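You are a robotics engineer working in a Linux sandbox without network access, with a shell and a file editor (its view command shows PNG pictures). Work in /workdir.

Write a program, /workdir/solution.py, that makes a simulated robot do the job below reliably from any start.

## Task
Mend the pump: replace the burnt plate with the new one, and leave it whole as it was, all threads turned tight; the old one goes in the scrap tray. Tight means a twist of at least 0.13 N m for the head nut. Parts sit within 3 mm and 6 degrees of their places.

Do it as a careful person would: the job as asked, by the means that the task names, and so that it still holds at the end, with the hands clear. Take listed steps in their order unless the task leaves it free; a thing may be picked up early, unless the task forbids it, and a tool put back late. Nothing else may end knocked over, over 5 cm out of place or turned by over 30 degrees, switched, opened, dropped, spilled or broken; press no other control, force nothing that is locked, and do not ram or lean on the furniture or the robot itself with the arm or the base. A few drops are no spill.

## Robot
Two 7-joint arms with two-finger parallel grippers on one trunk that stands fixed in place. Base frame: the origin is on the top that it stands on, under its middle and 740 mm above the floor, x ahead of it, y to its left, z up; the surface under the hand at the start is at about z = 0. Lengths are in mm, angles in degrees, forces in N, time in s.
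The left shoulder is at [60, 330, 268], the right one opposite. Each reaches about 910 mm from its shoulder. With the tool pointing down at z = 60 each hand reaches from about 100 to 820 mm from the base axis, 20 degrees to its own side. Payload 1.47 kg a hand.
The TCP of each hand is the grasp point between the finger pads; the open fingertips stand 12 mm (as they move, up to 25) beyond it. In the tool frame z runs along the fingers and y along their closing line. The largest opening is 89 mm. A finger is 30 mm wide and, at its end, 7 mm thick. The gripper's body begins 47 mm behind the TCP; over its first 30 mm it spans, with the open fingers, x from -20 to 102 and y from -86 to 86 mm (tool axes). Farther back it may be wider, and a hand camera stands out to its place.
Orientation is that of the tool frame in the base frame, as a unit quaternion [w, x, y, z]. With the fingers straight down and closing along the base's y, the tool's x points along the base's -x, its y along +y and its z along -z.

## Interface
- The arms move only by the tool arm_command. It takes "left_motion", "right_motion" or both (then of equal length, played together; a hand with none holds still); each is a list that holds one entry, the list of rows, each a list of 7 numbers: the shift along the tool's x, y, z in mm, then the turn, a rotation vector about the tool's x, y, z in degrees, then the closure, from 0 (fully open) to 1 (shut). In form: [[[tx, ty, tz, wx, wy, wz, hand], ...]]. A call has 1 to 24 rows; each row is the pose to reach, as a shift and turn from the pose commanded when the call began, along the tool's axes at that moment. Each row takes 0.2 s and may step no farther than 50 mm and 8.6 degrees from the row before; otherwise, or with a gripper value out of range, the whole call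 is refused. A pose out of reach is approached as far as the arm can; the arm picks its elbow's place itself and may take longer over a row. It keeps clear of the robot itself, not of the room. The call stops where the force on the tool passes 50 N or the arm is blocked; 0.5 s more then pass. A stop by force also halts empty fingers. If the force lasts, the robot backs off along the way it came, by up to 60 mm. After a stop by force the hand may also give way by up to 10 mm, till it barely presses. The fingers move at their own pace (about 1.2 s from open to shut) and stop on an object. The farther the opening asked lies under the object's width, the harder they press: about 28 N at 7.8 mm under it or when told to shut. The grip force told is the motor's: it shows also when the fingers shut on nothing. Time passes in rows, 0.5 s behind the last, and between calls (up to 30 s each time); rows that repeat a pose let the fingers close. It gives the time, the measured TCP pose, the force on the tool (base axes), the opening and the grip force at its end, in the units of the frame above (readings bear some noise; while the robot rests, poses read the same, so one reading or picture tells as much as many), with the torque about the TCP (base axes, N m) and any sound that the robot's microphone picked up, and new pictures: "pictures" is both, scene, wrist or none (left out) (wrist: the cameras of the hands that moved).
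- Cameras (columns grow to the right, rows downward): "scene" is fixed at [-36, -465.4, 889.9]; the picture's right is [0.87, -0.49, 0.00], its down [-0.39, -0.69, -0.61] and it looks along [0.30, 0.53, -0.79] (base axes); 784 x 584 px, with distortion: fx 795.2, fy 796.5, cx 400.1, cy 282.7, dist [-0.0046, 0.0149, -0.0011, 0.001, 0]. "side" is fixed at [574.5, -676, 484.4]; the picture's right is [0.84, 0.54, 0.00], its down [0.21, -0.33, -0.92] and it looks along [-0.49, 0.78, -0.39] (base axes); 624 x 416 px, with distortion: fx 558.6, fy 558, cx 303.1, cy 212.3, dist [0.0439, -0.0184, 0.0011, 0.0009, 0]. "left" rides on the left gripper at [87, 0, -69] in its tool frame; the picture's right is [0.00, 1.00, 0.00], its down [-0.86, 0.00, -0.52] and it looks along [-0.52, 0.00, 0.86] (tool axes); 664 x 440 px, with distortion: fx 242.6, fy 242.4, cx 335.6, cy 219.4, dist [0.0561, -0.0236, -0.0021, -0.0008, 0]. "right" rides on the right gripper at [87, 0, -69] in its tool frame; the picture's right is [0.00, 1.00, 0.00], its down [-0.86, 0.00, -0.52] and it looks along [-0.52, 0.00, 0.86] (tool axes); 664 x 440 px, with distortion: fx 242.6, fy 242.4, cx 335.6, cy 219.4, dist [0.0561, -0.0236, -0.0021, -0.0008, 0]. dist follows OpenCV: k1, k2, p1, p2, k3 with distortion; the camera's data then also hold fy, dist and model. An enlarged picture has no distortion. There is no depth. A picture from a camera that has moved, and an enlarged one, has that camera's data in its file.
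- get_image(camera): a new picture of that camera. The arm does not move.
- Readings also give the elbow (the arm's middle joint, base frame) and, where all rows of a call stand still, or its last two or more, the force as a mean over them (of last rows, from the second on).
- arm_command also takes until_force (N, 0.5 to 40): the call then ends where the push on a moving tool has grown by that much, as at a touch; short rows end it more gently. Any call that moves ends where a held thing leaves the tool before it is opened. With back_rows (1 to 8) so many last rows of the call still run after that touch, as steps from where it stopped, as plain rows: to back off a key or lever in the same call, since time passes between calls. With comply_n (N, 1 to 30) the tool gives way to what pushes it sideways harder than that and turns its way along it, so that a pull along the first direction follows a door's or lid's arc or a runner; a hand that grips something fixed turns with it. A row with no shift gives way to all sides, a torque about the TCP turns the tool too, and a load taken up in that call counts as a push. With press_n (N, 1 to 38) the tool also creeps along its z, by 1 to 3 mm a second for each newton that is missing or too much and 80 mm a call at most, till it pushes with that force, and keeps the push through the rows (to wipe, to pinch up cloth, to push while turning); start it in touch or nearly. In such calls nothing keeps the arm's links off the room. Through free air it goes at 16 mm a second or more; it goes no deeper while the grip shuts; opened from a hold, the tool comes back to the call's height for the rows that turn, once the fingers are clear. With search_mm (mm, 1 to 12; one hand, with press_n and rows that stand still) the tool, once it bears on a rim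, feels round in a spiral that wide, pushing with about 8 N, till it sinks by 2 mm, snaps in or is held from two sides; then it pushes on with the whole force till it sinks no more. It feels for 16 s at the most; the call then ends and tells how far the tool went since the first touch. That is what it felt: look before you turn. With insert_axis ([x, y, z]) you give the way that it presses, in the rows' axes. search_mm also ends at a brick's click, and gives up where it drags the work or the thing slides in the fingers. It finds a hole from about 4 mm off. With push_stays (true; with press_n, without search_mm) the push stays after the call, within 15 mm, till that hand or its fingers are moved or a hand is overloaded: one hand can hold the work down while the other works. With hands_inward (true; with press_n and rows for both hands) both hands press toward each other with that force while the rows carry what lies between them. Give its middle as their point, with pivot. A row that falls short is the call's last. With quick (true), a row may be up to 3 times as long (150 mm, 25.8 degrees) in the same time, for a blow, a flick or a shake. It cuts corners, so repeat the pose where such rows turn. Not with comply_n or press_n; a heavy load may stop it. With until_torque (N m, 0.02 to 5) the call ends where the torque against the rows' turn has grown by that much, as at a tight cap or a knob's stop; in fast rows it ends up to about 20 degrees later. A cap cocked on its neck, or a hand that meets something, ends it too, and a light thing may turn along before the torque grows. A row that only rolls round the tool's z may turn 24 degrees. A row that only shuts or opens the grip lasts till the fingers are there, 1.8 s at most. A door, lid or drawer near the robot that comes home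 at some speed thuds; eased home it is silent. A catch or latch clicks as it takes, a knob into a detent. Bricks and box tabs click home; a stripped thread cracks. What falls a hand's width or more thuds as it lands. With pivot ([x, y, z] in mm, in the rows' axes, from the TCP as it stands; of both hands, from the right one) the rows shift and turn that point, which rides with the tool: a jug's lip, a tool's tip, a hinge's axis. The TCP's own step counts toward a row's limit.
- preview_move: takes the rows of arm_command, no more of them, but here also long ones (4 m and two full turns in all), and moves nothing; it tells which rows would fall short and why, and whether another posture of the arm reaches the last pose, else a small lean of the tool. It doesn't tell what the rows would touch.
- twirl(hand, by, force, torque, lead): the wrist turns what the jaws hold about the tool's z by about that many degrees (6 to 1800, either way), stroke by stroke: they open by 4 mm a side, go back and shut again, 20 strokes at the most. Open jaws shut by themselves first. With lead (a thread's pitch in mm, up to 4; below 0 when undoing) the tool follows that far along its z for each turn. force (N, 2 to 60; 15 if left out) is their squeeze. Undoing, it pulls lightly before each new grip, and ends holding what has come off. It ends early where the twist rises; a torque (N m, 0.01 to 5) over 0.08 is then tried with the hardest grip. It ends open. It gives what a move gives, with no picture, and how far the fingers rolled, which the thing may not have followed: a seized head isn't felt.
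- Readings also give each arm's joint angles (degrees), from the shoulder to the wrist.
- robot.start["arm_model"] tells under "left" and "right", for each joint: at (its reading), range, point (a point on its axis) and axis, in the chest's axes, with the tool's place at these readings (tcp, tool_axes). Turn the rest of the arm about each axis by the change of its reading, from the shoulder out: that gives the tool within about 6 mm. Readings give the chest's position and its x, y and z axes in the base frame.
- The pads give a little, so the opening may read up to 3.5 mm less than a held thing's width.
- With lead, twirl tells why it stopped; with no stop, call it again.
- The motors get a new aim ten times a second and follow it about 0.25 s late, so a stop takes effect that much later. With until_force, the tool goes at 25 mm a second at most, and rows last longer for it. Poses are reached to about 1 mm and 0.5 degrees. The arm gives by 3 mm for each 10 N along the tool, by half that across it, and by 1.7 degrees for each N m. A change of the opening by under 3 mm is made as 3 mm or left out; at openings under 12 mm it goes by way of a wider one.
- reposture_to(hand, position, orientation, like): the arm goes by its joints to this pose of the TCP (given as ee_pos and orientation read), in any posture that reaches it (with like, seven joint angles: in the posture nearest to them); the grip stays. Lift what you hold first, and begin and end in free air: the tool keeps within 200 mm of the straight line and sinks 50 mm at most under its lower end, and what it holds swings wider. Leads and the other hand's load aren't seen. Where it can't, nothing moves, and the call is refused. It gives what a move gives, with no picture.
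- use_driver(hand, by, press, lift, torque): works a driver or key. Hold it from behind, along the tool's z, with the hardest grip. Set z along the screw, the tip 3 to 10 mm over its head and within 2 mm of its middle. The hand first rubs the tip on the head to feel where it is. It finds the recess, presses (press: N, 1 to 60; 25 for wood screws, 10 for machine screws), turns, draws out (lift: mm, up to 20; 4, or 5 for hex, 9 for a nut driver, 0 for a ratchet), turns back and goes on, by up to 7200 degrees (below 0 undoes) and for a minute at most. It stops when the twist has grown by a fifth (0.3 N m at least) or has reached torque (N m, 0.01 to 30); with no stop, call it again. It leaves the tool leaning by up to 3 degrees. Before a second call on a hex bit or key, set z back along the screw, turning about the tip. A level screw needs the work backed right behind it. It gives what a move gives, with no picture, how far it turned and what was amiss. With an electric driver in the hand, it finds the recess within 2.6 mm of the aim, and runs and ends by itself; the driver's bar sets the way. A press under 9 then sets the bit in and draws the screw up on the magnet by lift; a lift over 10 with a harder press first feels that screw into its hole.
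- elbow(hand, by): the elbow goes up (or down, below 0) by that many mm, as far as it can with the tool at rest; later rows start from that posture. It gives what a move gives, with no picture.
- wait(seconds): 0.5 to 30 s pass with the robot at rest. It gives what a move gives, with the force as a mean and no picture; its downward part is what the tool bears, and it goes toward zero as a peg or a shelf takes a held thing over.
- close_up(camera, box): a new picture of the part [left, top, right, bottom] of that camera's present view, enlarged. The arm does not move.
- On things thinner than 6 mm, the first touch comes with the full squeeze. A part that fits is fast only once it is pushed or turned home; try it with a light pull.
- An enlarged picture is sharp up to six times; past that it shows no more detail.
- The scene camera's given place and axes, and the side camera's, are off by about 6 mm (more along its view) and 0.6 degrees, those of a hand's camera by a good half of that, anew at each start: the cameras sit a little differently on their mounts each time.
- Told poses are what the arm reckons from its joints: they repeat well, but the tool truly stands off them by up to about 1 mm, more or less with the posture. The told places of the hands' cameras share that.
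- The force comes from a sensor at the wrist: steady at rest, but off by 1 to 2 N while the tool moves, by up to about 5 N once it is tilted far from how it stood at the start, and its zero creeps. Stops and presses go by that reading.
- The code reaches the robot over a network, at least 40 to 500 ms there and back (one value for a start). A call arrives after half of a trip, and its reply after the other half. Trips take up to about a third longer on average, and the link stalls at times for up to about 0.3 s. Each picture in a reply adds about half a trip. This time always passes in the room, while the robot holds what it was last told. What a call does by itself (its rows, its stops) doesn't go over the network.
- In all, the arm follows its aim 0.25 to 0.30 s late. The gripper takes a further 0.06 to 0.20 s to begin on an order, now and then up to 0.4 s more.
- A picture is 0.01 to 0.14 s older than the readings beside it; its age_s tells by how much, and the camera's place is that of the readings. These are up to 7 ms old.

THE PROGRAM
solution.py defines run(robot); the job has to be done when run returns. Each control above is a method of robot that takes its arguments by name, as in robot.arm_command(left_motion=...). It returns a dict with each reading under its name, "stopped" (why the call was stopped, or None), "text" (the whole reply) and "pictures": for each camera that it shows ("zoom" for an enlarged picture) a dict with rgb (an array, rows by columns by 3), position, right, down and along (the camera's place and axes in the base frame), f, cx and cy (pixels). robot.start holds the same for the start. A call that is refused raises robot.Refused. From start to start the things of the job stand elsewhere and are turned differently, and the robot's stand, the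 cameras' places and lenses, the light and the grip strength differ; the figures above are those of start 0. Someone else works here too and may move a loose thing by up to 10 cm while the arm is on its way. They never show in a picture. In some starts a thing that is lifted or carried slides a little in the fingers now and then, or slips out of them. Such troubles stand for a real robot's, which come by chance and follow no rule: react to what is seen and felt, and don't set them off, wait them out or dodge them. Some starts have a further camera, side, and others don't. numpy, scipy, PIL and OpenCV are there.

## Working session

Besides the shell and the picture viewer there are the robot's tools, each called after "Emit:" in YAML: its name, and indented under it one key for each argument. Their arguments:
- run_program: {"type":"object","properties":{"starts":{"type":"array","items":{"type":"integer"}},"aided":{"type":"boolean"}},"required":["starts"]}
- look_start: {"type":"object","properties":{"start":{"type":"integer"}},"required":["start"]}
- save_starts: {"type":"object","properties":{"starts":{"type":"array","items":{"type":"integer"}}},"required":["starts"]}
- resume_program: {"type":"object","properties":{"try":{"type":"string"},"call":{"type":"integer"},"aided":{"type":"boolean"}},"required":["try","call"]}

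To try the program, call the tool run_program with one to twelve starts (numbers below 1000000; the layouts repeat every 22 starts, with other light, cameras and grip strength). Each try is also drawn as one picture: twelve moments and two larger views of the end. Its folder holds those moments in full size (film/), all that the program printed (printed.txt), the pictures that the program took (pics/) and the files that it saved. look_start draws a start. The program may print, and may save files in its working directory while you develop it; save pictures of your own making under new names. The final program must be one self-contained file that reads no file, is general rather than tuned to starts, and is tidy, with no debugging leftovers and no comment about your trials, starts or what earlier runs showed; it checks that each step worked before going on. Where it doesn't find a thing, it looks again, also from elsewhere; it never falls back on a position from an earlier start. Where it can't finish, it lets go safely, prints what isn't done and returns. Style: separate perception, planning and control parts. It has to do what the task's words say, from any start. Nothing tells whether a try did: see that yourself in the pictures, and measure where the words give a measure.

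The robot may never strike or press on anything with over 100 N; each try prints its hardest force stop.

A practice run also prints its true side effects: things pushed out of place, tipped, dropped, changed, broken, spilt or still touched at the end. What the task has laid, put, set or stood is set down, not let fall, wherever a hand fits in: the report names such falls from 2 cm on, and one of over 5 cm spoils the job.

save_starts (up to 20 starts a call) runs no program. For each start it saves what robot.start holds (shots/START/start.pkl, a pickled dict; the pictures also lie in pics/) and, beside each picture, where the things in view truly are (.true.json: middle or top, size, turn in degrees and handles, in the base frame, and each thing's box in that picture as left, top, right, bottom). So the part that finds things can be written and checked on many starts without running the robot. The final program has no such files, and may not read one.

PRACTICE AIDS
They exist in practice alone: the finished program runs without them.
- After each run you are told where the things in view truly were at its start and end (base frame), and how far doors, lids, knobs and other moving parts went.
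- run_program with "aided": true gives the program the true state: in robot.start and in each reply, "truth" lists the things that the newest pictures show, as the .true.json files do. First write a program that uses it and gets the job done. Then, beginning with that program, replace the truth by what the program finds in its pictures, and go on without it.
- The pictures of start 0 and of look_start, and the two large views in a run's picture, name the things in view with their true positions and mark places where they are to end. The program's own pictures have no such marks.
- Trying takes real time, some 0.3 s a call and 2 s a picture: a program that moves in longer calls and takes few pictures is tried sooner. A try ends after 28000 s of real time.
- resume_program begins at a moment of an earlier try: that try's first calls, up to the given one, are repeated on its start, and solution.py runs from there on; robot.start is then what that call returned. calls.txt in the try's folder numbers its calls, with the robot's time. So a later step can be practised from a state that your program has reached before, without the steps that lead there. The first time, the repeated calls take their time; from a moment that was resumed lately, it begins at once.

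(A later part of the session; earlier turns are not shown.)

```bash
cd /workdir; cat src/2_perception.py
```

```text
# ======================================================================================================
# Perception
# ======================================================================================================

LIKENESS = 0.12       # the least score of a search that counts as a find
AGREEMENT = 0.5       # the share of a thing's edges that must be seen where its pose puts them


def colour_mask(rgb, colour):
    hue, saturation, value = cv2.split(cv2.cvtColor(np.float32(rgb) / 255, cv2.COLOR_RGB2HSV))
    hue = wrap(hue)
    if colour == 'red':
        return (hue > -25) & (hue < 12) & (saturation > 0.35)
    if colour == 'orange':
        return (hue > 5) & (hue < 27) & (saturation > 0.5)
    if colour == 'bore':
        return ((hue > 0) & (hue < 60) & (saturation > 0.5)) | (value < 0.2)
    if colour == 'blue':
        return (hue > -165) & (hue < -110) & (saturation > 0.2)
    if colour == 'grey':
        return (saturation < 0.3) & (value > 0.3)
    return value < 0.42


class View:
    """A picture from a hand's camera, with the camera's pose and the state of that hand."""

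    def __init__(self, picture, tool, opening, mounting, load=None):
        self.rgb = np.float32(picture['rgb'])
        self.tool, self.opening = tool, opening
        self.mounting = mounting      # the camera's offset from its told pose; shared by all its views
        self.focal = np.array([picture['f'], picture.get('fy', picture['f'])])
        self.centre = np.array([picture['cx'], picture['cy']])
        self.size = np.array(self.rgb.shape[1::-1])
        self.distortion = np.array(picture.get('dist', np.zeros(5)))
        self.told = frame(picture['position'])
        axes = np.column_stack([picture['right'], picture['down'], picture['along']])
        self.told[:3, :3] = Rotation.from_matrix(axes).as_matrix()
        self.covered = None if load is None else self.silhouette(load)

    def camera(self, change=0.0):
        return self.told @ step_pose(self.mounting + change)

    def project(self, points, change=0.0):
        """The pixels of points; those outside the lens's field get pixels far outside the picture."""
        local = transform(np.linalg.inv(self.camera(change)), points)
        depth = np.maximum(local[..., 2], 1e-3)
        x, y = local[..., 0] / depth, local[..., 1] / depth
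        field_limit = 1.15 * np.sum((np.maximum(self.centre, self.size - self.centre) / self.focal) ** 2)
        r2 = np.minimum(x * x + y * y, field_limit)
        k1, k2, p1, p2, k3 = self.distortion
        gain = 1 + r2 * (k1 + r2 * (k2 + r2 * k3))
        bent = np.stack([x * gain + 2 * p1 * x * y + p2 * (r2 + 2 * x * x),
                         y * gain + p1 * (r2 + 2 * y * y) + 2 * p2 * x * y], -1)
        return np.clip(bent * self.focal + self.centre, -1e4, 1e4)

    def shows(self, points):
        """Which points lie inside the picture and are hidden neither by a finger nor by the load."""
        pixels = self.project(points)
        inside = np.all((pixels > 2) & (pixels < self.size - 3), -1)
        to_tool = np.linalg.inv(self.tool)
        eye = transform(to_tool, self.camera()[:3, 3])
        ray = transform(to_tool, points) - eye
        edge = FINGER_HALF_WIDTH + 2
        past_jaw = (self.opening / 2 - 0.5 - eye[1] * np.sign(ray[..., 1])) / (np.abs(ray[..., 1]) + 1e-6)
        share = np.maximum(past_jaw, (eye[0] - edge) / np.maximum(-ray[..., 0], 1e-6))
        entry = eye + share[..., None] * ray
        hidden = (share < 1) & (entry[..., 0] > -edge) & (entry[..., 2] < fingertip_reach(self.opening) + 2)
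        if self.covered is not None:
            column, row = np.clip(pixels, 0, self.size - 1).astype(int).T
            hidden |= self.covered[row, column].T > 0
        return inside & ~hidden

    def silhouette(self, points):
        """A mask of the pixels within the outline of points."""
        hull = cv2.convexHull(np.int32(np.rint(self.project(points))))
        return cv2.fillConvexPoly(np.zeros(self.rgb.shape[:2], np.uint8), hull, 1)

    def box_round(self, points):
        """The part of the picture that holds the points, as left, top, right, bottom."""
        pixels = self.project(points)
        first = np.clip(pixels.min(0), 0, self.size - 40)
        return [int(value) for value in (*first, *np.clip(pixels.max(0), first + 40, self.size))]

    def pixel_size(self, point):
        """About how many mm a pixel spans at a point."""
        return max(transform(np.linalg.inv(self.camera()), point)[2], 50.0) / self.focal[0]

    def sample(self, image, points):
        pixels = np.float32(self.project(points))
        return cv2.remap(image, pixels[..., 0], pixels[..., 1], cv2.INTER_LINEAR,
                         borderMode=cv2.BORDER_REPLICATE)

    def smoothed(self, point, blur):
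        """The picture, blurred by so many mm at a point."""
        return cv2.GaussianBlur(self.rgb, (0, 0), max(0.5, blur / self.pixel_size(point)))


def contrast_scale(rgb):
    """Brightness on a scale where like steps mean like contrast, in dark parts as in light ones."""
    return np.log(rgb + 20.0)


def edge_directions(rgb):
    """Per pixel the direction of the edge there as a doubled angle; its length nears 1 at a clear edge."""
    gx, gy = (cv2.Sobel(contrast_scale(rgb), -1, *order, scale=1 / 8) for order in ((1, 0), (0, 1)))
    xx, yy, xy = (gx * gx).sum(2), (gy * gy).sum(2), (gx * gy).sum(2)
    return np.dstack([xx - yy, 2 * xy]) / (xx + yy + 0.07 ** 2)[..., None]


def search(views, shape, around, reach, yaws, cell, avoid=()):
    """Slides a shape's edges and colours over the views, in the plane of the pose `around`.

    It tries shifts up to reach (x, y) and the given turns, except near the poses in avoid, and returns
    the best pose with its score from 0 to 1.
    """
    border = math.ceil((np.linalg.norm(shape.edges[:, :2], axis=1).max() + 2) / cell)
    steps = np.ceil(np.divide(reach, cell)).astype(int)
    xs, ys = (np.arange(-n - border, n + border + 1) * cell for n in steps)
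    plane = np.dstack([*np.meshgrid(xs, ys), np.zeros((len(ys), len(xs)))])
    images = [view.smoothed(around[:3, 3], 0.4 * cell) for view in views]

    def top_view(z, feature):
        points = transform(around, plane + [0, 0, z])
        seen = [view.shows(points)[..., None] for view in views]
        maps = [feature(view.sample(image, points)) for view, image in zip(views, images)]
        return np.float32(sum(m * s for m, s in zip(maps, seen)) / np.maximum(sum(seen), 1))

    def correlate(image, points, weights):
        kernel = np.zeros((2 * border + 1, 2 * border + 1, weights.shape[1]), np.float32)
        column, row = (np.rint(points[:, :2] / cell).astype(int) + border).T
        np.add.at(kernel, (row, column), weights)
        return cv2.matchTemplate(image, kernel, cv2.TM_CCORR)

    edges = shape.edges[shape.edges[:, 5] != NEAR_SIDE]
    layers = {z: top_view(z, edge_directions) for z in np.unique(edges[:, 2])}
    colours = {name: top_view(points[0, 2], lambda rgb, name=name: colour_mask(rgb, name)[..., None])
               for name, points in shape.patches.items()}
    shifts = plane[border:-border, border:-border]
    allowed = np.ones(shifts.shape[:2], bool)
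    for pose in avoid:
        allowed &= np.linalg.norm(transform(around, shifts)[..., :2] - pose[:2, 3], axis=2) > shape.radius / 2

    best_pose, best_score = around, 0.0
    for yaw in yaws:
        turn = frame(yaw=yaw)
        score = np.zeros(allowed.shape, np.float32)
        for z, image in layers.items():
            rows = edges[edges[:, 2] == z]
            angle = 2 * (np.arctan2(rows[:, 4], rows[:, 3]) + math.radians(yaw))
            score += correlate(image, transform(turn, rows[:, :3]), np.c_[np.cos(angle), np.sin(angle)])
        score *= allowed / len(edges)
        for name, image in colours.items():
            points = shape.patches[name]
            share = correlate(image, transform(turn, points), np.ones((len(points), 1))) / len(points)
            score *= np.clip(share / 0.7, 0.02, 1.0)
        peak = np.unravel_index(score.argmax(), score.shape)
        if score[peak] > best_score:
            best_pose, best_score = around @ frame(shifts[peak], yaw), float(score[peak])
    return best_pose, best_score


def measure_edges(view, shape, pose, window):
    """Looks for a shape's edges up to `window` mm to either side of where a pose puts them.

    Returns the edge points in view, the pixels found for them, the vectors that turn a pixel error into
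    mm across the edge, and whether each edge is a clear one.
    """
    points = transform(pose, shape.edges[:, :3])
    normals = shape.edges[:, 3:5] @ pose[:3, :2].T
    sight = view.camera()[:3, 3] - points
    facing = np.sum(normals * sight, 1) / np.linalg.norm(sight, axis=1)
    side = shape.edges[:, 5]
    keep = view.shows(points) & ((side == ANY_SIDE) | (side * facing > np.where(side == FAR_SIDE, 0.0, 0.1)))
    if not keep.any():
        return np.zeros((0, 3)), np.zeros((0, 2)), np.zeros((0, 2)), np.zeros(0, bool)
    points, normals = points[keep], normals[keep]
    tangents = np.cross(pose[:3, 2], normals)
    offsets = np.linspace(-1.0, 1.0, 41) * window
    probes = points[:, None] + offsets[:, None] * normals[:, None]
    image = contrast_scale(view.smoothed(points.mean(0), 0.15))
    profiles = sum(view.sample(image, probes + along * tangents[:, None]) for along in (-0.4, 0.0, 0.4)) / 3
    slope = np.linalg.norm(np.gradient(profiles, offsets, axis=1), axis=2)
    peak = (slope * np.exp(-0.7 * (offsets / window) ** 2)).argmax(1)
    rows = np.arange(len(points))
    blur = max(0.3, view.pixel_size(points.mean(0)))
    clear = (slope[rows, peak] * blur > 0.025) & (np.abs(offsets[peak]) < 0.9 * window)
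    pixels = view.project(points)
    across = (view.project(points + 0.1 * tangents) - pixels)[:, ::-1] * [1, -1]
    across /= np.sum(across * (view.project(points + normals) - pixels), 1)[:, None]
    return shape.edges[keep, :3], view.project(probes[rows, peak]), across, clear


def refine(view, shape, start, slack, prior=None):
    """Fits a shape's pose to its edges in a view; returns the pose and the share of edges that agree.

    slack says how far each of the pose's six freedoms is expected to differ from prior.
    """
    prior = start if prior is None else prior
    state, stiffness = step_between(prior, start), np.array(slack, float) ** -2

    def errors(step):
        return np.sum((view.project(transform(prior @ step_pose(step), points)) - pixels) * across, 1)

    for window in (2.0, 1.5, 1.0, 0.7, 1.5):
        points, pixels, across, clear = measure_edges(view, shape, prior @ step_pose(state), window)
        if clear.sum() < 20:
            return start, 0.0
        for _ in range(3):
            error = errors(state)
            jacobian = np.column_stack([(errors(state + 0.01 * unit) - error) / 0.01 for unit in np.eye(6)])
            weight = clear / (1 + (error / (0.15 * window)) ** 2) * 1500 / len(error)
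            normal = jacobian.T @ (weight[:, None] * jacobian) + np.diag(stiffness)
            state -= np.linalg.solve(normal, jacobian.T @ (weight * error) + stiffness * state)
    return prior @ step_pose(state), float(np.mean(clear & (np.abs(errors(state)) < 0.4)))


def turns(shape, span, step):
    """The turns to try, within span to either side; a round top needs none."""
    return [0.0] if shape is NUT else np.arange(-span, span + 0.1, step)


def find_resting(view, shape, expected, depth_doubt):
    """Finds a thing that stands upright near the expected pose, in a close view.

    depth_doubt says how far the camera may be out along its view. Returns the pose, or None.
    """
    lifts = np.arange(-(depth_doubt // 3), depth_doubt // 3 + 1) * 3.0
    cell = 0.5 if shape is NUT else 1.0
    start, _ = max((search([view], shape, raised(expected, lift), (20, 20), turns(shape, 8, 2), cell)
                    for lift in lifts), key=lambda result: result[1])
    pose, agreement = refine(view, shape, start, (5, 5, 1.5, 0.5, 0.5, 0.01 if shape is NUT else 3))
    return pose if agreement > AGREEMENT else None


def settle(view, shape, pose, height):
    """Slides a pose along the line of sight till it stands upright at a known height."""
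    top = transform(pose, [0.0, 0.0, shape.edges[:, 2].mean()])
    sight = top - view.camera()[:3, 3]
    position = top + sight * (height + shape.edges[:, 2].mean() - top[2]) / sight[2]
    return frame((*position[:2], height), yaw_of(pose))


def find_held(view, shape, expected):
    """Finds a part that sits between the jaws about at the expected pose. Returns the pose, or None."""
    grip = frame((0.0, 0.0, shape.tip_height + 4))
    cell = 0.5 if shape is NUT else 0.8
    guesses = [expected @ grip @ frame((0, 0, lift), pitch=pitch) @ np.linalg.inv(grip)
               for lift in np.arange(2.5, shape.tip_height - shape.height, -2.5)
               for pitch in ((0,) if shape is NUT else (0, -4, 4, -8, 8))]
    found = sorted((search([view], shape, guess, (14, 3), [0.0], cell) for guess in guesses),
                   key=lambda result: -result[1])
    slack = (8, 1, 4, 0.5, 3, 0.01) if shape is NUT else (8, 2, 6, 1, 5, 1)
    pose, agreement = max((refine(view, shape, start, slack, expected) for start, _ in found[:3]),
                          key=lambda result: result[1])
    return pose if agreement > AGREEMENT else None


def calibrate(views, sightings):
    """Corrects a camera's mounting so that its sightings of the pump, from several sides, agree.

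    Returns the pump's pose.
    """
    corners = np.c_[STUDS, np.full(len(STUDS), NUT_SEAT + NUT.height)]
    pixels = [view.project(transform(pose, corners)) for view, pose in zip(views, sightings)]
    sizes = [view.pixel_size(transform(pose, corners).mean(0)) for view, pose in zip(views, sightings)]

    def errors(state):
        points = transform(frame((*state[:2], 0.0), state[2]), corners)
        misfit = [(view.project(points, state[3:]) - seen).ravel() * size / 0.3
                  for view, seen, size in zip(views, pixels, sizes)]
        return np.concatenate(misfit + [state[3:6] / 5.0, state[6:] / 0.5])

    state = least_squares(errors, np.r_[sightings[0][:2, 3], yaw_of(sightings[0]), np.zeros(6)]).x
    views[0].mounting += state[3:]
    return frame((*state[:2], 0.0), state[2])


def calibrate_depth(view, sighting, height):
    """Corrects a camera's mounting along its view, by a thing that rests at a known height."""
    view.mounting[2] += (height - sighting[2, 3]) / view.camera()[2, 2]


MAP_CELL = 5.0
MAP_X, MAP_Y = np.arange(-150.0, 651.0, MAP_CELL), np.arange(-900.0, 901.0, MAP_CELL)
MAP_POINTS = np.dstack([*np.meshgrid(MAP_X, MAP_Y, indexing='ij'), np.zeros((len(MAP_X), len(MAP_Y)))])
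LOWEST_CLUTTER, TALLEST_CLUTTER = 60.0, 280.0


def map_cells(points):
    """The indices into a map for points."""
    cells = np.rint((points[..., :2] - [MAP_X[0], MAP_Y[0]]) / MAP_CELL).astype(int)
    return np.clip(cells[..., 0], 0, len(MAP_X) - 1), np.clip(cells[..., 1], 0, len(MAP_Y) - 1)


def map_disc(centre, radius):
    return np.linalg.norm(MAP_POINTS[..., :2] - centre, axis=2) <= radius


def round_kernel(radius):
    return cv2.getStructuringElement(cv2.MORPH_ELLIPSE, (2 * round(radius) + 1,) * 2)


def bare_top_masks(views):
    """For each view of one camera, the pixels that have the colour of the top between the arms."""
    tints = []
    for view in views:
        red, green, blue = cv2.split(np.log(cv2.GaussianBlur(view.rgb, (0, 0), 1.0) + 5))
        tints.append(np.dstack([red - green - 0.3 * (green - blue), green - blue, green]))
    points = lattice((120, 400), (-330, 330), (0, 0), 15.0)[None]
    usual = np.median(np.vstack([view.sample(tint, points)[view.shows(points)]
                                 for view, tint in zip(views, tints)]), 0)
    return [np.uint8(np.all((tint - usual > [-0.09, -0.17, -0.9]) & (tint - usual < [0.09, 0.3, 0.75]), 2))
            for tint in tints]


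def clutter_heights(views_by_camera, things):
    """A map of how high all that is not one of the things may stand. Lines of sight to the top carve it."""
    heights = np.full(MAP_POINTS.shape[:2], TALLEST_CLUTTER, np.float32)
    for views in views_by_camera:
        for view, mask in zip(views, bare_top_masks(views)):
            for thing in things:
                mask |= cv2.dilate(view.silhouette(transform(thing.pose, thing.shape.outline)), round_kernel(7))
            mask = cv2.morphologyEx(mask, cv2.MORPH_OPEN, round_kernel(7))
            for level in np.arange(0.0, TALLEST_CLUTTER, 20.0):
                points = MAP_POINTS + [0.0, 0.0, level]
                heights[view.shows(points) & (view.sample(mask, points) > 0) & (heights > level)] = level
    for centre in [MAST[0][0], *BASES.values()]:
        heights[map_disc(centre, 100.0)] = 0.0
    heights = cv2.morphologyEx(heights, cv2.MORPH_OPEN, round_kernel(1))
    heights = cv2.morphologyEx(heights, cv2.MORPH_CLOSE, round_kernel(4))
    return np.where(heights > 0, np.maximum(heights, LOWEST_CLUTTER), heights)
```

```bash
cd /workdir; cat src/3_planning.py
```

```text
# ======================================================================================================
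# Planning
# ======================================================================================================

GAP_LEVEL = 10.0      # the spacing of the heights at which gaps are tabulated
RELAY_COST = 9.0      # of setting a part down on the way and gripping it anew
DRAG_COST = 4.0
OTHER_HAND_COST = 3.0
FAILURE_COST = 6.0    # of a pose at which a try has gone wrong
MOST_TWIST = 150.0
TIPPING_ANGLE = 60.0
REST_ANGLE = 120.0
FEELING_STEPS = [(radius * math.cos(angle), radius * math.sin(angle)) for radius in (1.1, 2.2)
                 for angle in np.radians(range(0, 360, 60))]


def tool_pose(position, heading, pitch=0.0):
    """The pose of a tool that points down, with its camera toward the heading."""
    return frame(position, heading, pitch) @ POINTING_DOWN


def other_side(side):
    return 'left' if side == 'right' else 'right'


def azimuth(side, position):
    return math.degrees(math.atan2(position[1] - BASES[side][1], position[0] - BASES[side][0]))


def twist_of(side, tool):
    """How far a tool is turned from facing away from its arm's base."""
    return wrap(yaw_of(tool) - azimuth(side, tool[:3, 3]))


def pitch_of(tool):
    return -math.degrees(math.asin(tool[2, 0]))


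def twisted(side, position, twist):
    return tool_pose(position, azimuth(side, position) + twist)


def around_base(side, angle, radius):
    """The point at an angle from straight ahead, counted to the arm's own side."""
    return BASES[side] + radius * np.array([math.cos(math.radians(angle)), OUTWARD[side] * math.sin(math.radians(angle))])


def rest_pose(side):
    """Where an idle hand waits: high up and out to its own side."""
    return twisted(side, (*around_base(side, REST_ANGLE, 380.0), 420.0), 0.0)


def easy_pose(side, tool):
    """A pose not far from a tool's at which the arm is neither folded nor stretched."""
    angle = np.clip(OUTWARD[side] * azimuth(side, tool[:3, 3]), -60.0, REST_ANGLE)
    return twisted(side, (*around_base(side, angle, 300.0), max(tool[2, 3], 260.0)), 0.0)


def reach_cost(side, tool):
    """Grows as an arm has to stretch or to fold for a pose, or comes near the other arm's shoulder."""
    wrist = tool[:3, 3] - WRIST_LENGTH * tool[:3, 2]
    span = math.hypot(math.dist(wrist[:2], BASES[side]) - WRIST_OFFSET, wrist[2] - SHOULDER_HEIGHT)
    if not 115.0 < span < 625.0:
        return math.inf
    room = math.dist(wrist[:2], around_base(other_side(side), 0.0, 38.0))
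    return max(0.0, span - 560.0) / 15 + max(0.0, 150.0 - span) / 10 + (max(0.0, 165.0 - room) / 10) ** 2


def grip_at(shape, spot, heading, pitch):
    """The tool's pose in a part's frame, with the middle of the fingertips over a spot."""
    height = shape.tip_height + FINGER_HALF_WIDTH * abs(math.sin(math.radians(pitch)))
    return tool_pose((*spot, height), heading, pitch) @ frame((0.0, 0.0, -fingertip_reach(shape.width)))


def grip_on(shape, yaw=0.0, pitch=0.0, offset=0.0):
    """A grip across a part's middle. A pitched finger meets it with its lower corner."""
    return frame(yaw=yaw) @ grip_at(shape, (offset - 0.3 * pitch, 0.0), 0.0, pitch)


def tipping_grip(shape):
    """A grip with the edge of the pads, so that they stay off the top when the nut is tipped away from them."""
    return grip_on(shape, offset=11.0)


def grips(shape):
    """The ways to grip a part for lifting, each with its cost, the cheapest first."""
    pitches = (0, 6, -6, 12, -12, 20, -20, 30, -30)
    offsets = sorted({share * shape.play for share in (-1.0, -0.5, 0.0, 0.5, 1.0)})
    options = [(grip_on(shape, yaw, pitch, offset), abs(pitch) / 4 + abs(offset) / 5)
               for yaw, pitch, offset in product(np.arange(0.0, 360.0, shape.period), pitches, offsets)]
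    return sorted(options + [(tipping_grip(shape), 2.0)] * (shape in TUMBLED_NUTS), key=lambda option: option[1])


def by_the_lug(shape):
    """A shape as it is for fingertips that are set on top of a corner lug, to either side of its bore."""
    return replace(shape, width=6.0, tip_height=shape.blocks[1][2])


def lug_presses(shape):
    """The ways to set the fingertips, with their lowest edge, on a lug; each with its cost."""
    return [(frame((*stud, 0.0), heading) @ grip_at(shape, (-14.0 * np.sign(pitch), 0.0), 0.0, pitch), abs(pitch) / 20)
            for stud, heading, pitch in product(STUDS, range(0, 360, 20), (0, 12, 20, 30, -12, -20))]


def ways(side, start, end):
    """Tracks between two points as functions of the share gone: bowed forward, or round the arm's base."""
    def bowed(bow):
        return lambda share: start + share * (end - start) + [bow * math.sin(math.pi * share), 0.0, 0.0]

    def circling(bow):
        first, last = (np.array([OUTWARD[side] * azimuth(side, point), math.dist(point[:2], BASES[side]), point[2]])
                       for point in (start, end))

        def track(share):
            angle, radius, height = first + share * (last - first)
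            return np.r_[around_base(side, angle, radius + bow * math.sin(math.pi * share)), height]
        return track

    return [bowed(bow) for bow in (0.0, 40.0, 80.0, 130.0)] + [circling(bow) for bow in (0.0, -100.0, 60.0)]


def cheapest(options):
    """Of (cost, choice) pairs the one that costs least; (inf, None) if none is possible."""
    return min([(math.inf, None), *options], key=lambda option: option[0])


class Space:
    """The room that one hand has between the clutter, the things and the robot itself.

    The hand may come close to the hosts, since its grips are made for working on them.
    """

    def __init__(self, side, clutter, things, hosts=(), failures=()):
        self.side, self.failures = side, failures
        obstacles, everything = clutter.copy(), clutter.copy()
        for thing in things:
            local = np.abs(transform(np.linalg.inv(upright(thing.pose)), MAP_POINTS))
            for x, y, height in thing.shape.blocks:
                inside = ((abs(local[..., 0] - np.mean(x)) <= np.ptp(x) / 2 + 2)
                          & (abs(local[..., 1] - np.mean(y)) <= np.ptp(y) / 2 + 2))
                for heights in [everything] if thing in hosts else [everything, obstacles]:
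                    heights[inside] = np.maximum(heights[inside], thing.pose[2, 3] + height)
        for centre, radius, top in MAST + [(base, 58.0, 600.0) for base in BASES.values()]:
            obstacles[map_disc(centre, radius)] = top
        self.cover = cv2.dilate(everything, round_kernel(3))
        self.gaps = np.stack([cv2.distanceTransform(np.uint8(obstacles <= level), cv2.DIST_L2, 5) * MAP_CELL
                              for level in np.arange(0.0, 400.0, GAP_LEVEL)])

    def gap(self, points):
        """How far the points, along their last axis but one, stay aside of whatever is as high as they."""
        levels = np.clip((points[..., 2] - 4) // GAP_LEVEL, 0, len(self.gaps) - 1).astype(int)
        return self.gaps[(levels, *map_cells(points))].min(-1)

    def lift_needed(self, points):
        """How far the points have to rise to pass over all that is under them."""
        return max(0.0, float(np.max(self.cover[map_cells(points)] + 20.0 - points[:, 2])))

    def strain(self, tool, body):
        """The cost of a pose for the arm's reach and for the closeness of the body's points to anything."""
        gap = self.gap(transform(tool, body))
        return reach_cost(self.side, tool) + (max(0.0, 30.0 - gap) / 10) ** 2 if gap > MAP_CELL else math.inf

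    def mishaps(self, tool):
        """The cost of the tries that have gone wrong near this pose; those with the same attitude weigh most."""
        return sum(FAILURE_COST * (1.0 if np.abs(tool - failed)[:3, :3].max() < 0.15 else 0.3)
                   for failed in self.failures if distance(tool, failed) < 40.0)

    def hover(self, shape, pose, grip):
        """The pose over a grip from which the part is seen whole and to which it is lifted clear."""
        points = np.vstack([transform(pose, shape.underside), transform(pose @ grip, gripper_points(shape.opening))])
        return raised(pose @ grip, max(55.0, 1.45 * shape.radius, self.lift_needed(points)))

    def cost(self, shape, pose, grip):
        """Of taking up or setting down a part at a pose with a grip."""
        tool = pose @ grip
        twist = abs(twist_of(self.side, tool))
        if twist > MOST_TWIST or math.isinf(reach_cost(self.side, tool)):
            return math.inf
        cost = (twist / 100) ** 2 + self.strain(tool, gripper_points(shape.opening)) + self.mishaps(tool)
        return cost if math.isinf(cost) else cost + reach_cost(self.side, self.hover(shape, pose, grip)) / 2

    def route(self, start, twist, goal, body):
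        """Poses that lead the body over all things and round the robot to goal."""
        turn = twist_of(self.side, goal) - twist
        options = []
        for track in ways(self.side, start[:3, 3], goal[:3, 3]):
            outline = np.array([track(share) for share in np.linspace(0.0, 1.0, 21)])
            if np.abs(np.diff([azimuth(self.side, point) for point in outline])).max() > 90.0:
                continue
            length = np.linalg.norm(np.diff(outline[:, :2], axis=0), axis=1).sum()
            poses = [tool_pose(track(share), azimuth(self.side, track(share)) + twist + share * turn,
                               pitch_of(start) + share * (pitch_of(goal) - pitch_of(start)))
                     for share in np.linspace(0.0, 1.0, math.ceil(max(length / 20, abs(turn) / 7, 1)) + 1)]
            needed = np.array([pose[2, 3] + self.lift_needed(transform(pose, body)) for pose in poses])
            needed[1:-1] = np.max([needed[:-2], needed[1:-1], needed[2:]], 0)
            heights = np.minimum(np.maximum.accumulate(needed), np.maximum.accumulate(needed[::-1])[::-1])
            poses = [raised(pose, height - pose[2, 3]) for pose, height in zip(poses, heights)]
            strain = sum(min(self.strain(pose, body), 40.0) for pose in poses)
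            options.append((length / 60 + heights.max() / 100 + strain / 4, poses))
        return cheapest(options)[1] + [goal]


@dataclass
class Site:
    """Where a part is or may go."""
    poses: list                   # each with its cost
    hosts: list = ()
    sides: tuple = ('left', 'right')
    admits: Callable = lambda grip: True


class Planner:
    """Keeps what is known of the work place, and chooses hands, grips and places."""

    def __init__(self):
        self.clutter = np.full(MAP_POINTS.shape[:2], TALLEST_CLUTTER, np.float32)
        self.things = []
        self.pump = None
        self.main_side = None
        self.failures = {side: [] for side in BASES}      # the tool poses at which a try went wrong

    def space(self, side, without=None, hosts=()):
        things = [thing for thing in self.things if thing is not without]
        return Space(side, self.clutter, things, hosts, self.failures[side])

    def choose_main_side(self):
        """Gives the work on the pump to the arm that is the more at ease over all four nuts."""
        def worst(side):
            space = Space(side, np.zeros_like(self.clutter), [])
            return max(min(space.cost(NUT, self.pump.pose @ frame((*stud, NUT_SEAT)), grip_on(NUT, yaw))
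                           for yaw in range(0, 360, 30)) for stud in STUDS)
        self.main_side = min(BASES, key=worst)

    def nut_grip(self, nut):
        """The grip for turning a nut on its stud. Near its own base the arm has room only if the hand leans out."""
        return grip_on(NUT, pitch=12.0 * (math.dist(nut.seat[:2, 3], BASES[self.main_side]) < 190.0))

    def on_nut(self, nut, twist):
        """The tool's pose for gripping a nut on its stud with a twist."""
        position = nut.pose[:3, 3] if nut.fitted else nut.seat[:3, 3]
        return frame(position, azimuth(self.main_side, position) + twist) @ self.nut_grip(nut)

    def pump_site(self, part, poses):
        pitch, play = (pitch_of(self.nut_grip(part)), 3.0) if part.shape is NUT else (0.0, 13.0)
        return Site([(pose, 0.0) for pose in poses], [thing for thing in self.things if thing.fitted],
                    (self.main_side,), lambda grip: abs(pitch_of(grip) - pitch) < play)

    def site_of(self, part):
        return self.pump_site(part, [part.pose]) if part.fitted else Site([(part.pose, 0.0)])

    def seat_site(self, part):
        """A nut goes on in any turn and a plate either way round; the rest goes back as it was."""
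        yaws = range(0, 360, 30) if part.shape is NUT else (0, 180) if part.shape is NEW_PLATE else (0,)
        return self.pump_site(part, [part.seat @ frame(yaw=yaw) for yaw in yaws])

    def tray_site(self, part, tray):
        poses = []
        for x, y, yaw, flip in product((0, 12, -12), (0, 10, -10), (0, 12, -12, 90), (0, 180)):
            pose = frame((x, y, TRAY_FLOOR), yaw + flip)
            margin = np.min(TRAY_INSIDE - np.abs(transform(pose, part.shape.underside)[:, :2]))
            if margin > 5.0:
                poses.append((tray.pose @ pose, max(0.0, 18.0 - margin) / 5))
        return Site(poses, [tray])

    def tipping_site(self, nut):
        """Free spots on which a tumbled nut is let down so tilted that it falls on to a full quarter turn."""
        space, poses = self.space(self.main_side, nut), []
        wrist = arc((0.0, 0.0), 80.0, 0.0)[::40, :3] - [0.0, 0.0, 60.0]
        for spot, yaw in product(lattice((240, 540), (-700, 700), (7, 7), 50.0), range(0, 360, 30)):
            pose = frame(spot, yaw, -TIPPING_ANGLE)
            behind = transform(pose @ tipping_grip(nut.shape), (0.0, 0.0, -WRIST_LENGTH))
            if space.gap(spot[None]) > 55.0 and space.gap(behind + wrist) > 10.0:
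                poses.append((pose, distance(pose, nut.pose) / 150))
        return Site(sorted(poses, key=lambda option: option[1])[:200],
                    admits=lambda grip: np.allclose(grip, tipping_grip(nut.shape)))

    def rater(self, side, part, site):
        """A function that gives, for a grip, the lowest cost at a site and the part's pose for it."""
        space = self.space(side, part, site.hosts)
        return lambda grip: cheapest((extra + space.cost(part.shape, pose, grip), pose) for pose, extra
                                     in (site.poses if side in site.sides and site.admits(grip) else ()))

    def grasp(self, part, goal):
        """The cost of taking a part up for a goal, and the side and grip. No goal means to set it aside."""
        best = cheapest([])
        source = self.site_of(part)
        relay = goal and RELAY_COST + self.fresh_cost(part, goal)
        for side in source.sides:
            at_source, at_goal = self.rater(side, part, source), goal and self.rater(side, part, goal)
            for grip, cost in grips(part.shape):
                cost += at_source(grip)[0] + OTHER_HAND_COST * (side != self.main_side)
                if goal and cost < best[0]:
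                    cost += min(at_goal(grip)[0], relay)
                best = cheapest([best, (cost, (side, grip))])
        return best

    def onward_grips(self, part, goal):
        """The best grips that bring a part to a goal, as cost, side and grip."""
        options = []
        for side in goal.sides:
            rate = self.rater(side, part, goal)
            options += [(cost + rate(grip)[0] + OTHER_HAND_COST * (side != self.main_side), side, grip)
                        for grip, cost in grips(part.shape)]
        return sorted((option for option in options if math.isfinite(option[0])), key=lambda option: option[0])[:12]

    def fresh_cost(self, part, goal):
        return min((option[0] for option in self.onward_grips(part, goal)), default=math.inf)

    def placing(self, side, part, grip, goal):
        """The pose at the goal to which a held part is best brought without a new grip, or None."""
        cost, pose = self.rater(side, part, goal)(grip)
        return pose if cost < RELAY_COST + self.fresh_cost(part, goal) else None

    def onward_rater(self, part, goal):
        """A function that gives the cost of taking a part on to a goal from a pose on the top."""
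        spaces = {side: self.space(side, part) for side in BASES}
        onward = self.onward_grips(part, goal) if goal else []
        return lambda pose: min((cost + spaces[side].cost(part.shape, pose, grip) for cost, side, grip in onward),
                                default=0.0)

    def crossing_costs(self, part, spots):
        """For each spot, what it costs that a large part would be carried over another between there and the pump."""
        costs = np.zeros(len(spots))
        here = spots[:, :2] - self.pump.pose[:2, 3]
        for thing in self.things:
            if thing is not part and not thing.fitted and not {thing.shape, part.shape} <= set(NUT_SHAPES):
                there = thing.pose[:2, 3] - self.pump.pose[:2, 3]
                aside = np.abs(here @ [there[1], -there[0]]) / np.maximum(np.linalg.norm(here, axis=1), math.hypot(*there))
                costs += (here @ there > 0) * np.maximum(110.0 - aside, 0.0) / 40
        return costs

    def parking(self, side, part, grip, goal):
        """A free spot for a held part: near the pump, in front of the robot and handy for the next step."""
        space, onward = self.space(side, part), self.onward_rater(part, goal)
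        spots = lattice((-300, 300), (-420, 420), (0, 0), 15.0) + self.pump.pose[:3, 3]
        costs = np.abs(np.linalg.norm(spots - self.pump.pose[:3, 3], axis=1) - 180.0) / 70
        costs += np.maximum(160 - spots[:, 0], 0) / 30 + self.crossing_costs(part, spots)
        options = []
        for yaw in range(0, 360, 30):
            gaps = space.gap(spots[:, None] + transform(frame(yaw=yaw), part.shape.underside))
            totals = costs + (np.maximum(35 - gaps, 0) / 8) ** 2
            options += [(cost, spot, yaw) for cost, spot in zip(totals[gaps > 15], spots[gaps > 15])]
        best = cheapest([])
        for cost, spot, yaw in sorted(options, key=lambda option: option[0]):
            if cost >= best[0]:
                break
            pose = frame(spot, yaw)
            cost += space.cost(part.shape, pose, grip)
            if cost < best[0]:
                best = cheapest([best, (cost + onward(pose), pose)])
        return best[1]

    def drag_paths(self, part, goal, space):
        """Slightly curved ways along which a part may slide over the top, each with its cost; the cheapest first."""
        onward, options = self.onward_rater(part, goal), []
        for length, direction in product((50, 80, 110, 140, 180, 220), range(0, 360, 15)):
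            shares = np.linspace(0.0, 1.0, length // 10 + 1)
            cost = length / 80 + onward(frame(transform(frame(yaw=direction), (length, 0.0, 0.0))) @ part.pose)
            for bow in (0.0, 0.07, -0.07, 0.15, -0.15):
                shifts = transform(frame(yaw=direction), length * np.c_[shares, bow * np.sin(np.pi * shares), 0 * shares])
                gaps = space.gap(shifts[:, None, None] + transform(part.pose, part.shape.underside)[:, None])
                crowding = np.maximum(9.0 - gaps, 0.0).sum(1) / 10
                options.append((cost + 3 * abs(bow) + crowding.max() - crowding[0] + crowding[-1],
                                [frame(shift) @ part.pose for shift in shifts]))
        return sorted(options, key=lambda option: option[0])

    def drag(self, part, goal):
        """The cost of dragging a part out of a tight place by a lug, and the press on it and the part's path."""
        if part.shape in NUT_SHAPES:
            return cheapest([])
        space, shape = self.space(self.main_side, part), by_the_lug(part.shape)
        presses = sorted(((cost + space.cost(shape, part.pose, press), press) for press, cost in lug_presses(shape)),
                         key=lambda option: option[0])[:30]
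        best = cheapest([])
        for (path_cost, path), (press_cost, press) in product(self.drag_paths(part, goal, space), presses):
            way = np.linalg.solve(part.pose, path[-1])[:2, 3]
            pushing = 1.0 - way @ press[:2, 3] / np.linalg.norm(way) / np.linalg.norm(press[:2, 3])
            cost = DRAG_COST + path_cost + press_cost + pushing
            if cost < best[0] and abs(twist_of(self.main_side, path[-1] @ press)) < MOST_TWIST:
                strain = max(space.strain(pose @ press, gripper_points(shape.opening)) for pose in path[1:])
                best = cheapest([best, (cost + strain / 2, (press, path))])
        return best

    def sweep(self, nut):
        """The range of twist through which the hand is to turn a nut on its stud."""
        space = self.space(self.main_side, nut, self.pump_site(nut, []).hosts)
        most = 60 if pitch_of(self.nut_grip(nut)) else 120
        tools = {twist: self.on_nut(nut, twist) for twist in range(-most, most + 1, 10)}
        costs = {twist: min(space.strain(tool, gripper_points(NUT.opening)), 1000.0) + space.mishaps(tool)
                 for twist, tool in tools.items()}
        return cheapest((max(costs[twist] for twist in range(low, low + span + 1, 10))
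                         + abs(low + span / 2) / 50 - span / 30, (low, low + span))
                        for span in (240, 180, 120, 60) for low in range(-most, most + 1 - span, 10))[1]
```

```bash
cd /workdir; cat src/4_control.py
```

```text
# ======================================================================================================
# Control
# ======================================================================================================

MOST_ROWS = 24
SIDEWAYS_GIVE = 0.15  # of the arm, in mm for each N
SQUEEZE = 9.0         # how far under a part's width the jaws are told to close


class Setback(Exception):
    """A step did not work out; it may be tried again."""


class Hand:
    """One arm with its gripper and camera."""

    def __init__(self, robot, side):
        self.robot, self.side = robot, side
        self.readings = robot.start
        self.opening = FULL_OPENING       # as last asked
        self.load = None                  # the part between the jaws
        self.grip = None                  # the tool's pose in that part's frame
        self.stuck_at = None              # a pose that the arm has just failed to reach
        self.mounting = np.zeros(6)
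        self.calibrated = False
        self.lens = View(robot.start['pictures'][side], self.pose, self.opening, self.mounting)

    def read(self, name):
        return self.readings[f'{self.side}_{name}']

    @property
    def pose(self):
        pose = frame(self.read('ee_pos'))
        pose[:3, :3] = Rotation.from_quat(np.roll(self.read('orientation'), -1)).as_matrix()
        return pose

    @property
    def twist(self):
        """Like twist_of, but counted the way round in which the wrist is wound."""
        wound = OUTWARD[self.side] * self.read('joint angles')[6]
        return wound + wrap(twist_of(self.side, self.pose) - wound)

    @property
    def load_pose(self):
        return self.pose @ np.linalg.inv(self.grip)

    @property
    def body(self):
        """Points that fill the hand and the underside of its load, in the tool frame."""
        if self.load is None:
            return gripper_points(self.opening)
        return np.vstack([gripper_points(self.load.shape.width),
                          transform(np.linalg.inv(self.grip), self.load.shape.underside)])

    def holds(self, shape):
        return -4.0 < self.read('width') - shape.width < 4.0

    def motion(self, steps):
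        """The argument for steps; a step's seventh number, where it has one, is a new opening."""
        rows = []
        for step in steps:
            self.opening = step[6] if len(step) > 6 else self.opening
            rows.append([float(value) for value in (*step[:6], 1.0 - self.opening / FULL_OPENING)])
        return {f'{self.side}_motion': [rows]}

    def play(self, steps, **options):
        """Runs steps from the present pose; returns whether they were stopped."""
        self.readings = self.robot.arm_command(**self.motion(steps), **options)
        return bool(self.readings['stopped'])

    def set_opening(self, opening):
        self.play([[0, 0, 0, 0, 0, 0, opening]])

    def follow(self, poses, stride=30.0, **options):
        """Moves through poses in rows of at most stride mm; returns whether it was stopped."""
        poses = list(poses)
        while poses:
            start = last = self.pose
            steps = []
            while poses and len(steps) < MOST_ROWS:
                step = step_between(last, poses[0])
                count = math.ceil(max(np.linalg.norm(step[:3]) / stride, np.linalg.norm(step[3:]) / 8.0))
                last = poses.pop(0) if count <= 1 else last @ step_pose(step / count)
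                steps.append(step_between(start, last))
            if self.play(steps, **options):
                return True
            miss = step_between(self.pose, last)
            if np.linalg.norm(miss[:3]) > 7.0 or np.linalg.norm(miss[3:]) > 4.0:
                self.stuck_at = last
                raise Setback('the arm fell short of a pose')
        return False

    def travel(self, route):
        """Follows a route through free air, and keeps the elbow up."""
        for first in range(0, len(route), 20):
            if self.follow(route[first:first + 20]):
                raise Setback('the arm was stopped on its way')
            self.raise_elbow()

    def raise_elbow(self):
        self.readings = self.robot.elbow(hand=self.side, by=300)

    def check_reach(self, poses):
        steps = [step_between(self.pose, pose) for pose in poses]
        for before, step in zip(steps, steps[1:]):
            other_way = step[3:] * (1.0 - 360.0 / max(np.linalg.norm(step[3:]), 1e-6))
            step[3:] = min((step[3:], other_way), key=lambda turn: math.dist(turn, before[3:]))
        reply = self.robot.preview_move(**self.motion(steps))
        if 'fall short' in reply['text']:
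            self.stuck_at = poses[-1]
            raise Setback('the arm cannot reach there')

    def line_up(self, goal):
        """Moves level to straight over a goal, provided that the arm can go on down to it."""
        above = raised(goal, self.pose[2, 3] - goal[2, 3])
        self.check_reach([above, goal])
        self.follow([above])

    def rise_to(self, pose):
        """Moves straight up to the height of a pose."""
        self.follow([raised(self.pose, pose[2, 3] - self.pose[2, 3])])

    def ease_to(self, goal, force=8.0):
        """Moves with care; returns whether it got there without a touch."""
        return not self.follow([goal], 10.0, until_force=force)

    def creep_to(self, goal, force=4.0):
        """Like ease_to, but so slowly that a touch is a gentle one."""
        return not self.follow([goal], 1.5, until_force=force)

    def turn(self, grip, angle, rate=24.0, lead=0.0, opening=None, **options):
        """Turns about the upright axis of the part that a grip is on, clockwise from above.

        It sinks by lead for each whole turn; an opening is set first. Returns whether the turn was stopped.
        """
        rate = rate if np.allclose(grip[:3, 2], (0.0, 0.0, -1.0)) else min(rate, 8.0)
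        angles = np.linspace(0.0, angle, max(1, math.ceil(abs(angle) / rate)) + 1)[1:]
        steps = [step_between(grip, frame((0.0, 0.0, -lead * turned / 360), -turned) @ grip) for turned in angles]
        goal = self.twist - angle
        stopped = self.play([[0, 0, 0, 0, 0, 0, opening]] * bool(opening) + steps, **options)
        if not stopped and abs(self.twist - goal) > 5.0:
            self.stuck_at = self.pose
        return stopped

    def is_held_down(self, slack_force):
        """Pulls lightly on what the jaws hold. If it resists, the pull is taken off; if not, it stays lifted."""
        start = self.pose
        side_load = np.subtract(self.read('force'), slack_force) @ start[:3, :2]
        self.play([[*(SIDEWAYS_GIVE * side_load), -1.5, 0, 0, 0]] * 2)
        resists = self.read('force')[2] < slack_force[2] - 1.5 or not self.creep_to(raised(start, 7.0))
        if resists:
            self.play([[0, 0, 1.5, 0, 0, 0]])
        return resists

    def view(self, picture):
        load = self.load and transform(self.load_pose, self.load.shape.outline)
        return View(picture, self.pose, self.read('width'), self.mounting, load)

    def look(self):
        return self.view(self.robot.get_image(camera=self.side)['pictures'][self.side])

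    def close_up(self, points):
        """An enlarged view of the place where the points are."""
        box = self.lens.box_round(transform(self.lens.tool @ np.linalg.inv(self.pose), points))
        return self.view(self.robot.close_up(camera=self.side, box=box)['pictures']['zoom'])
```

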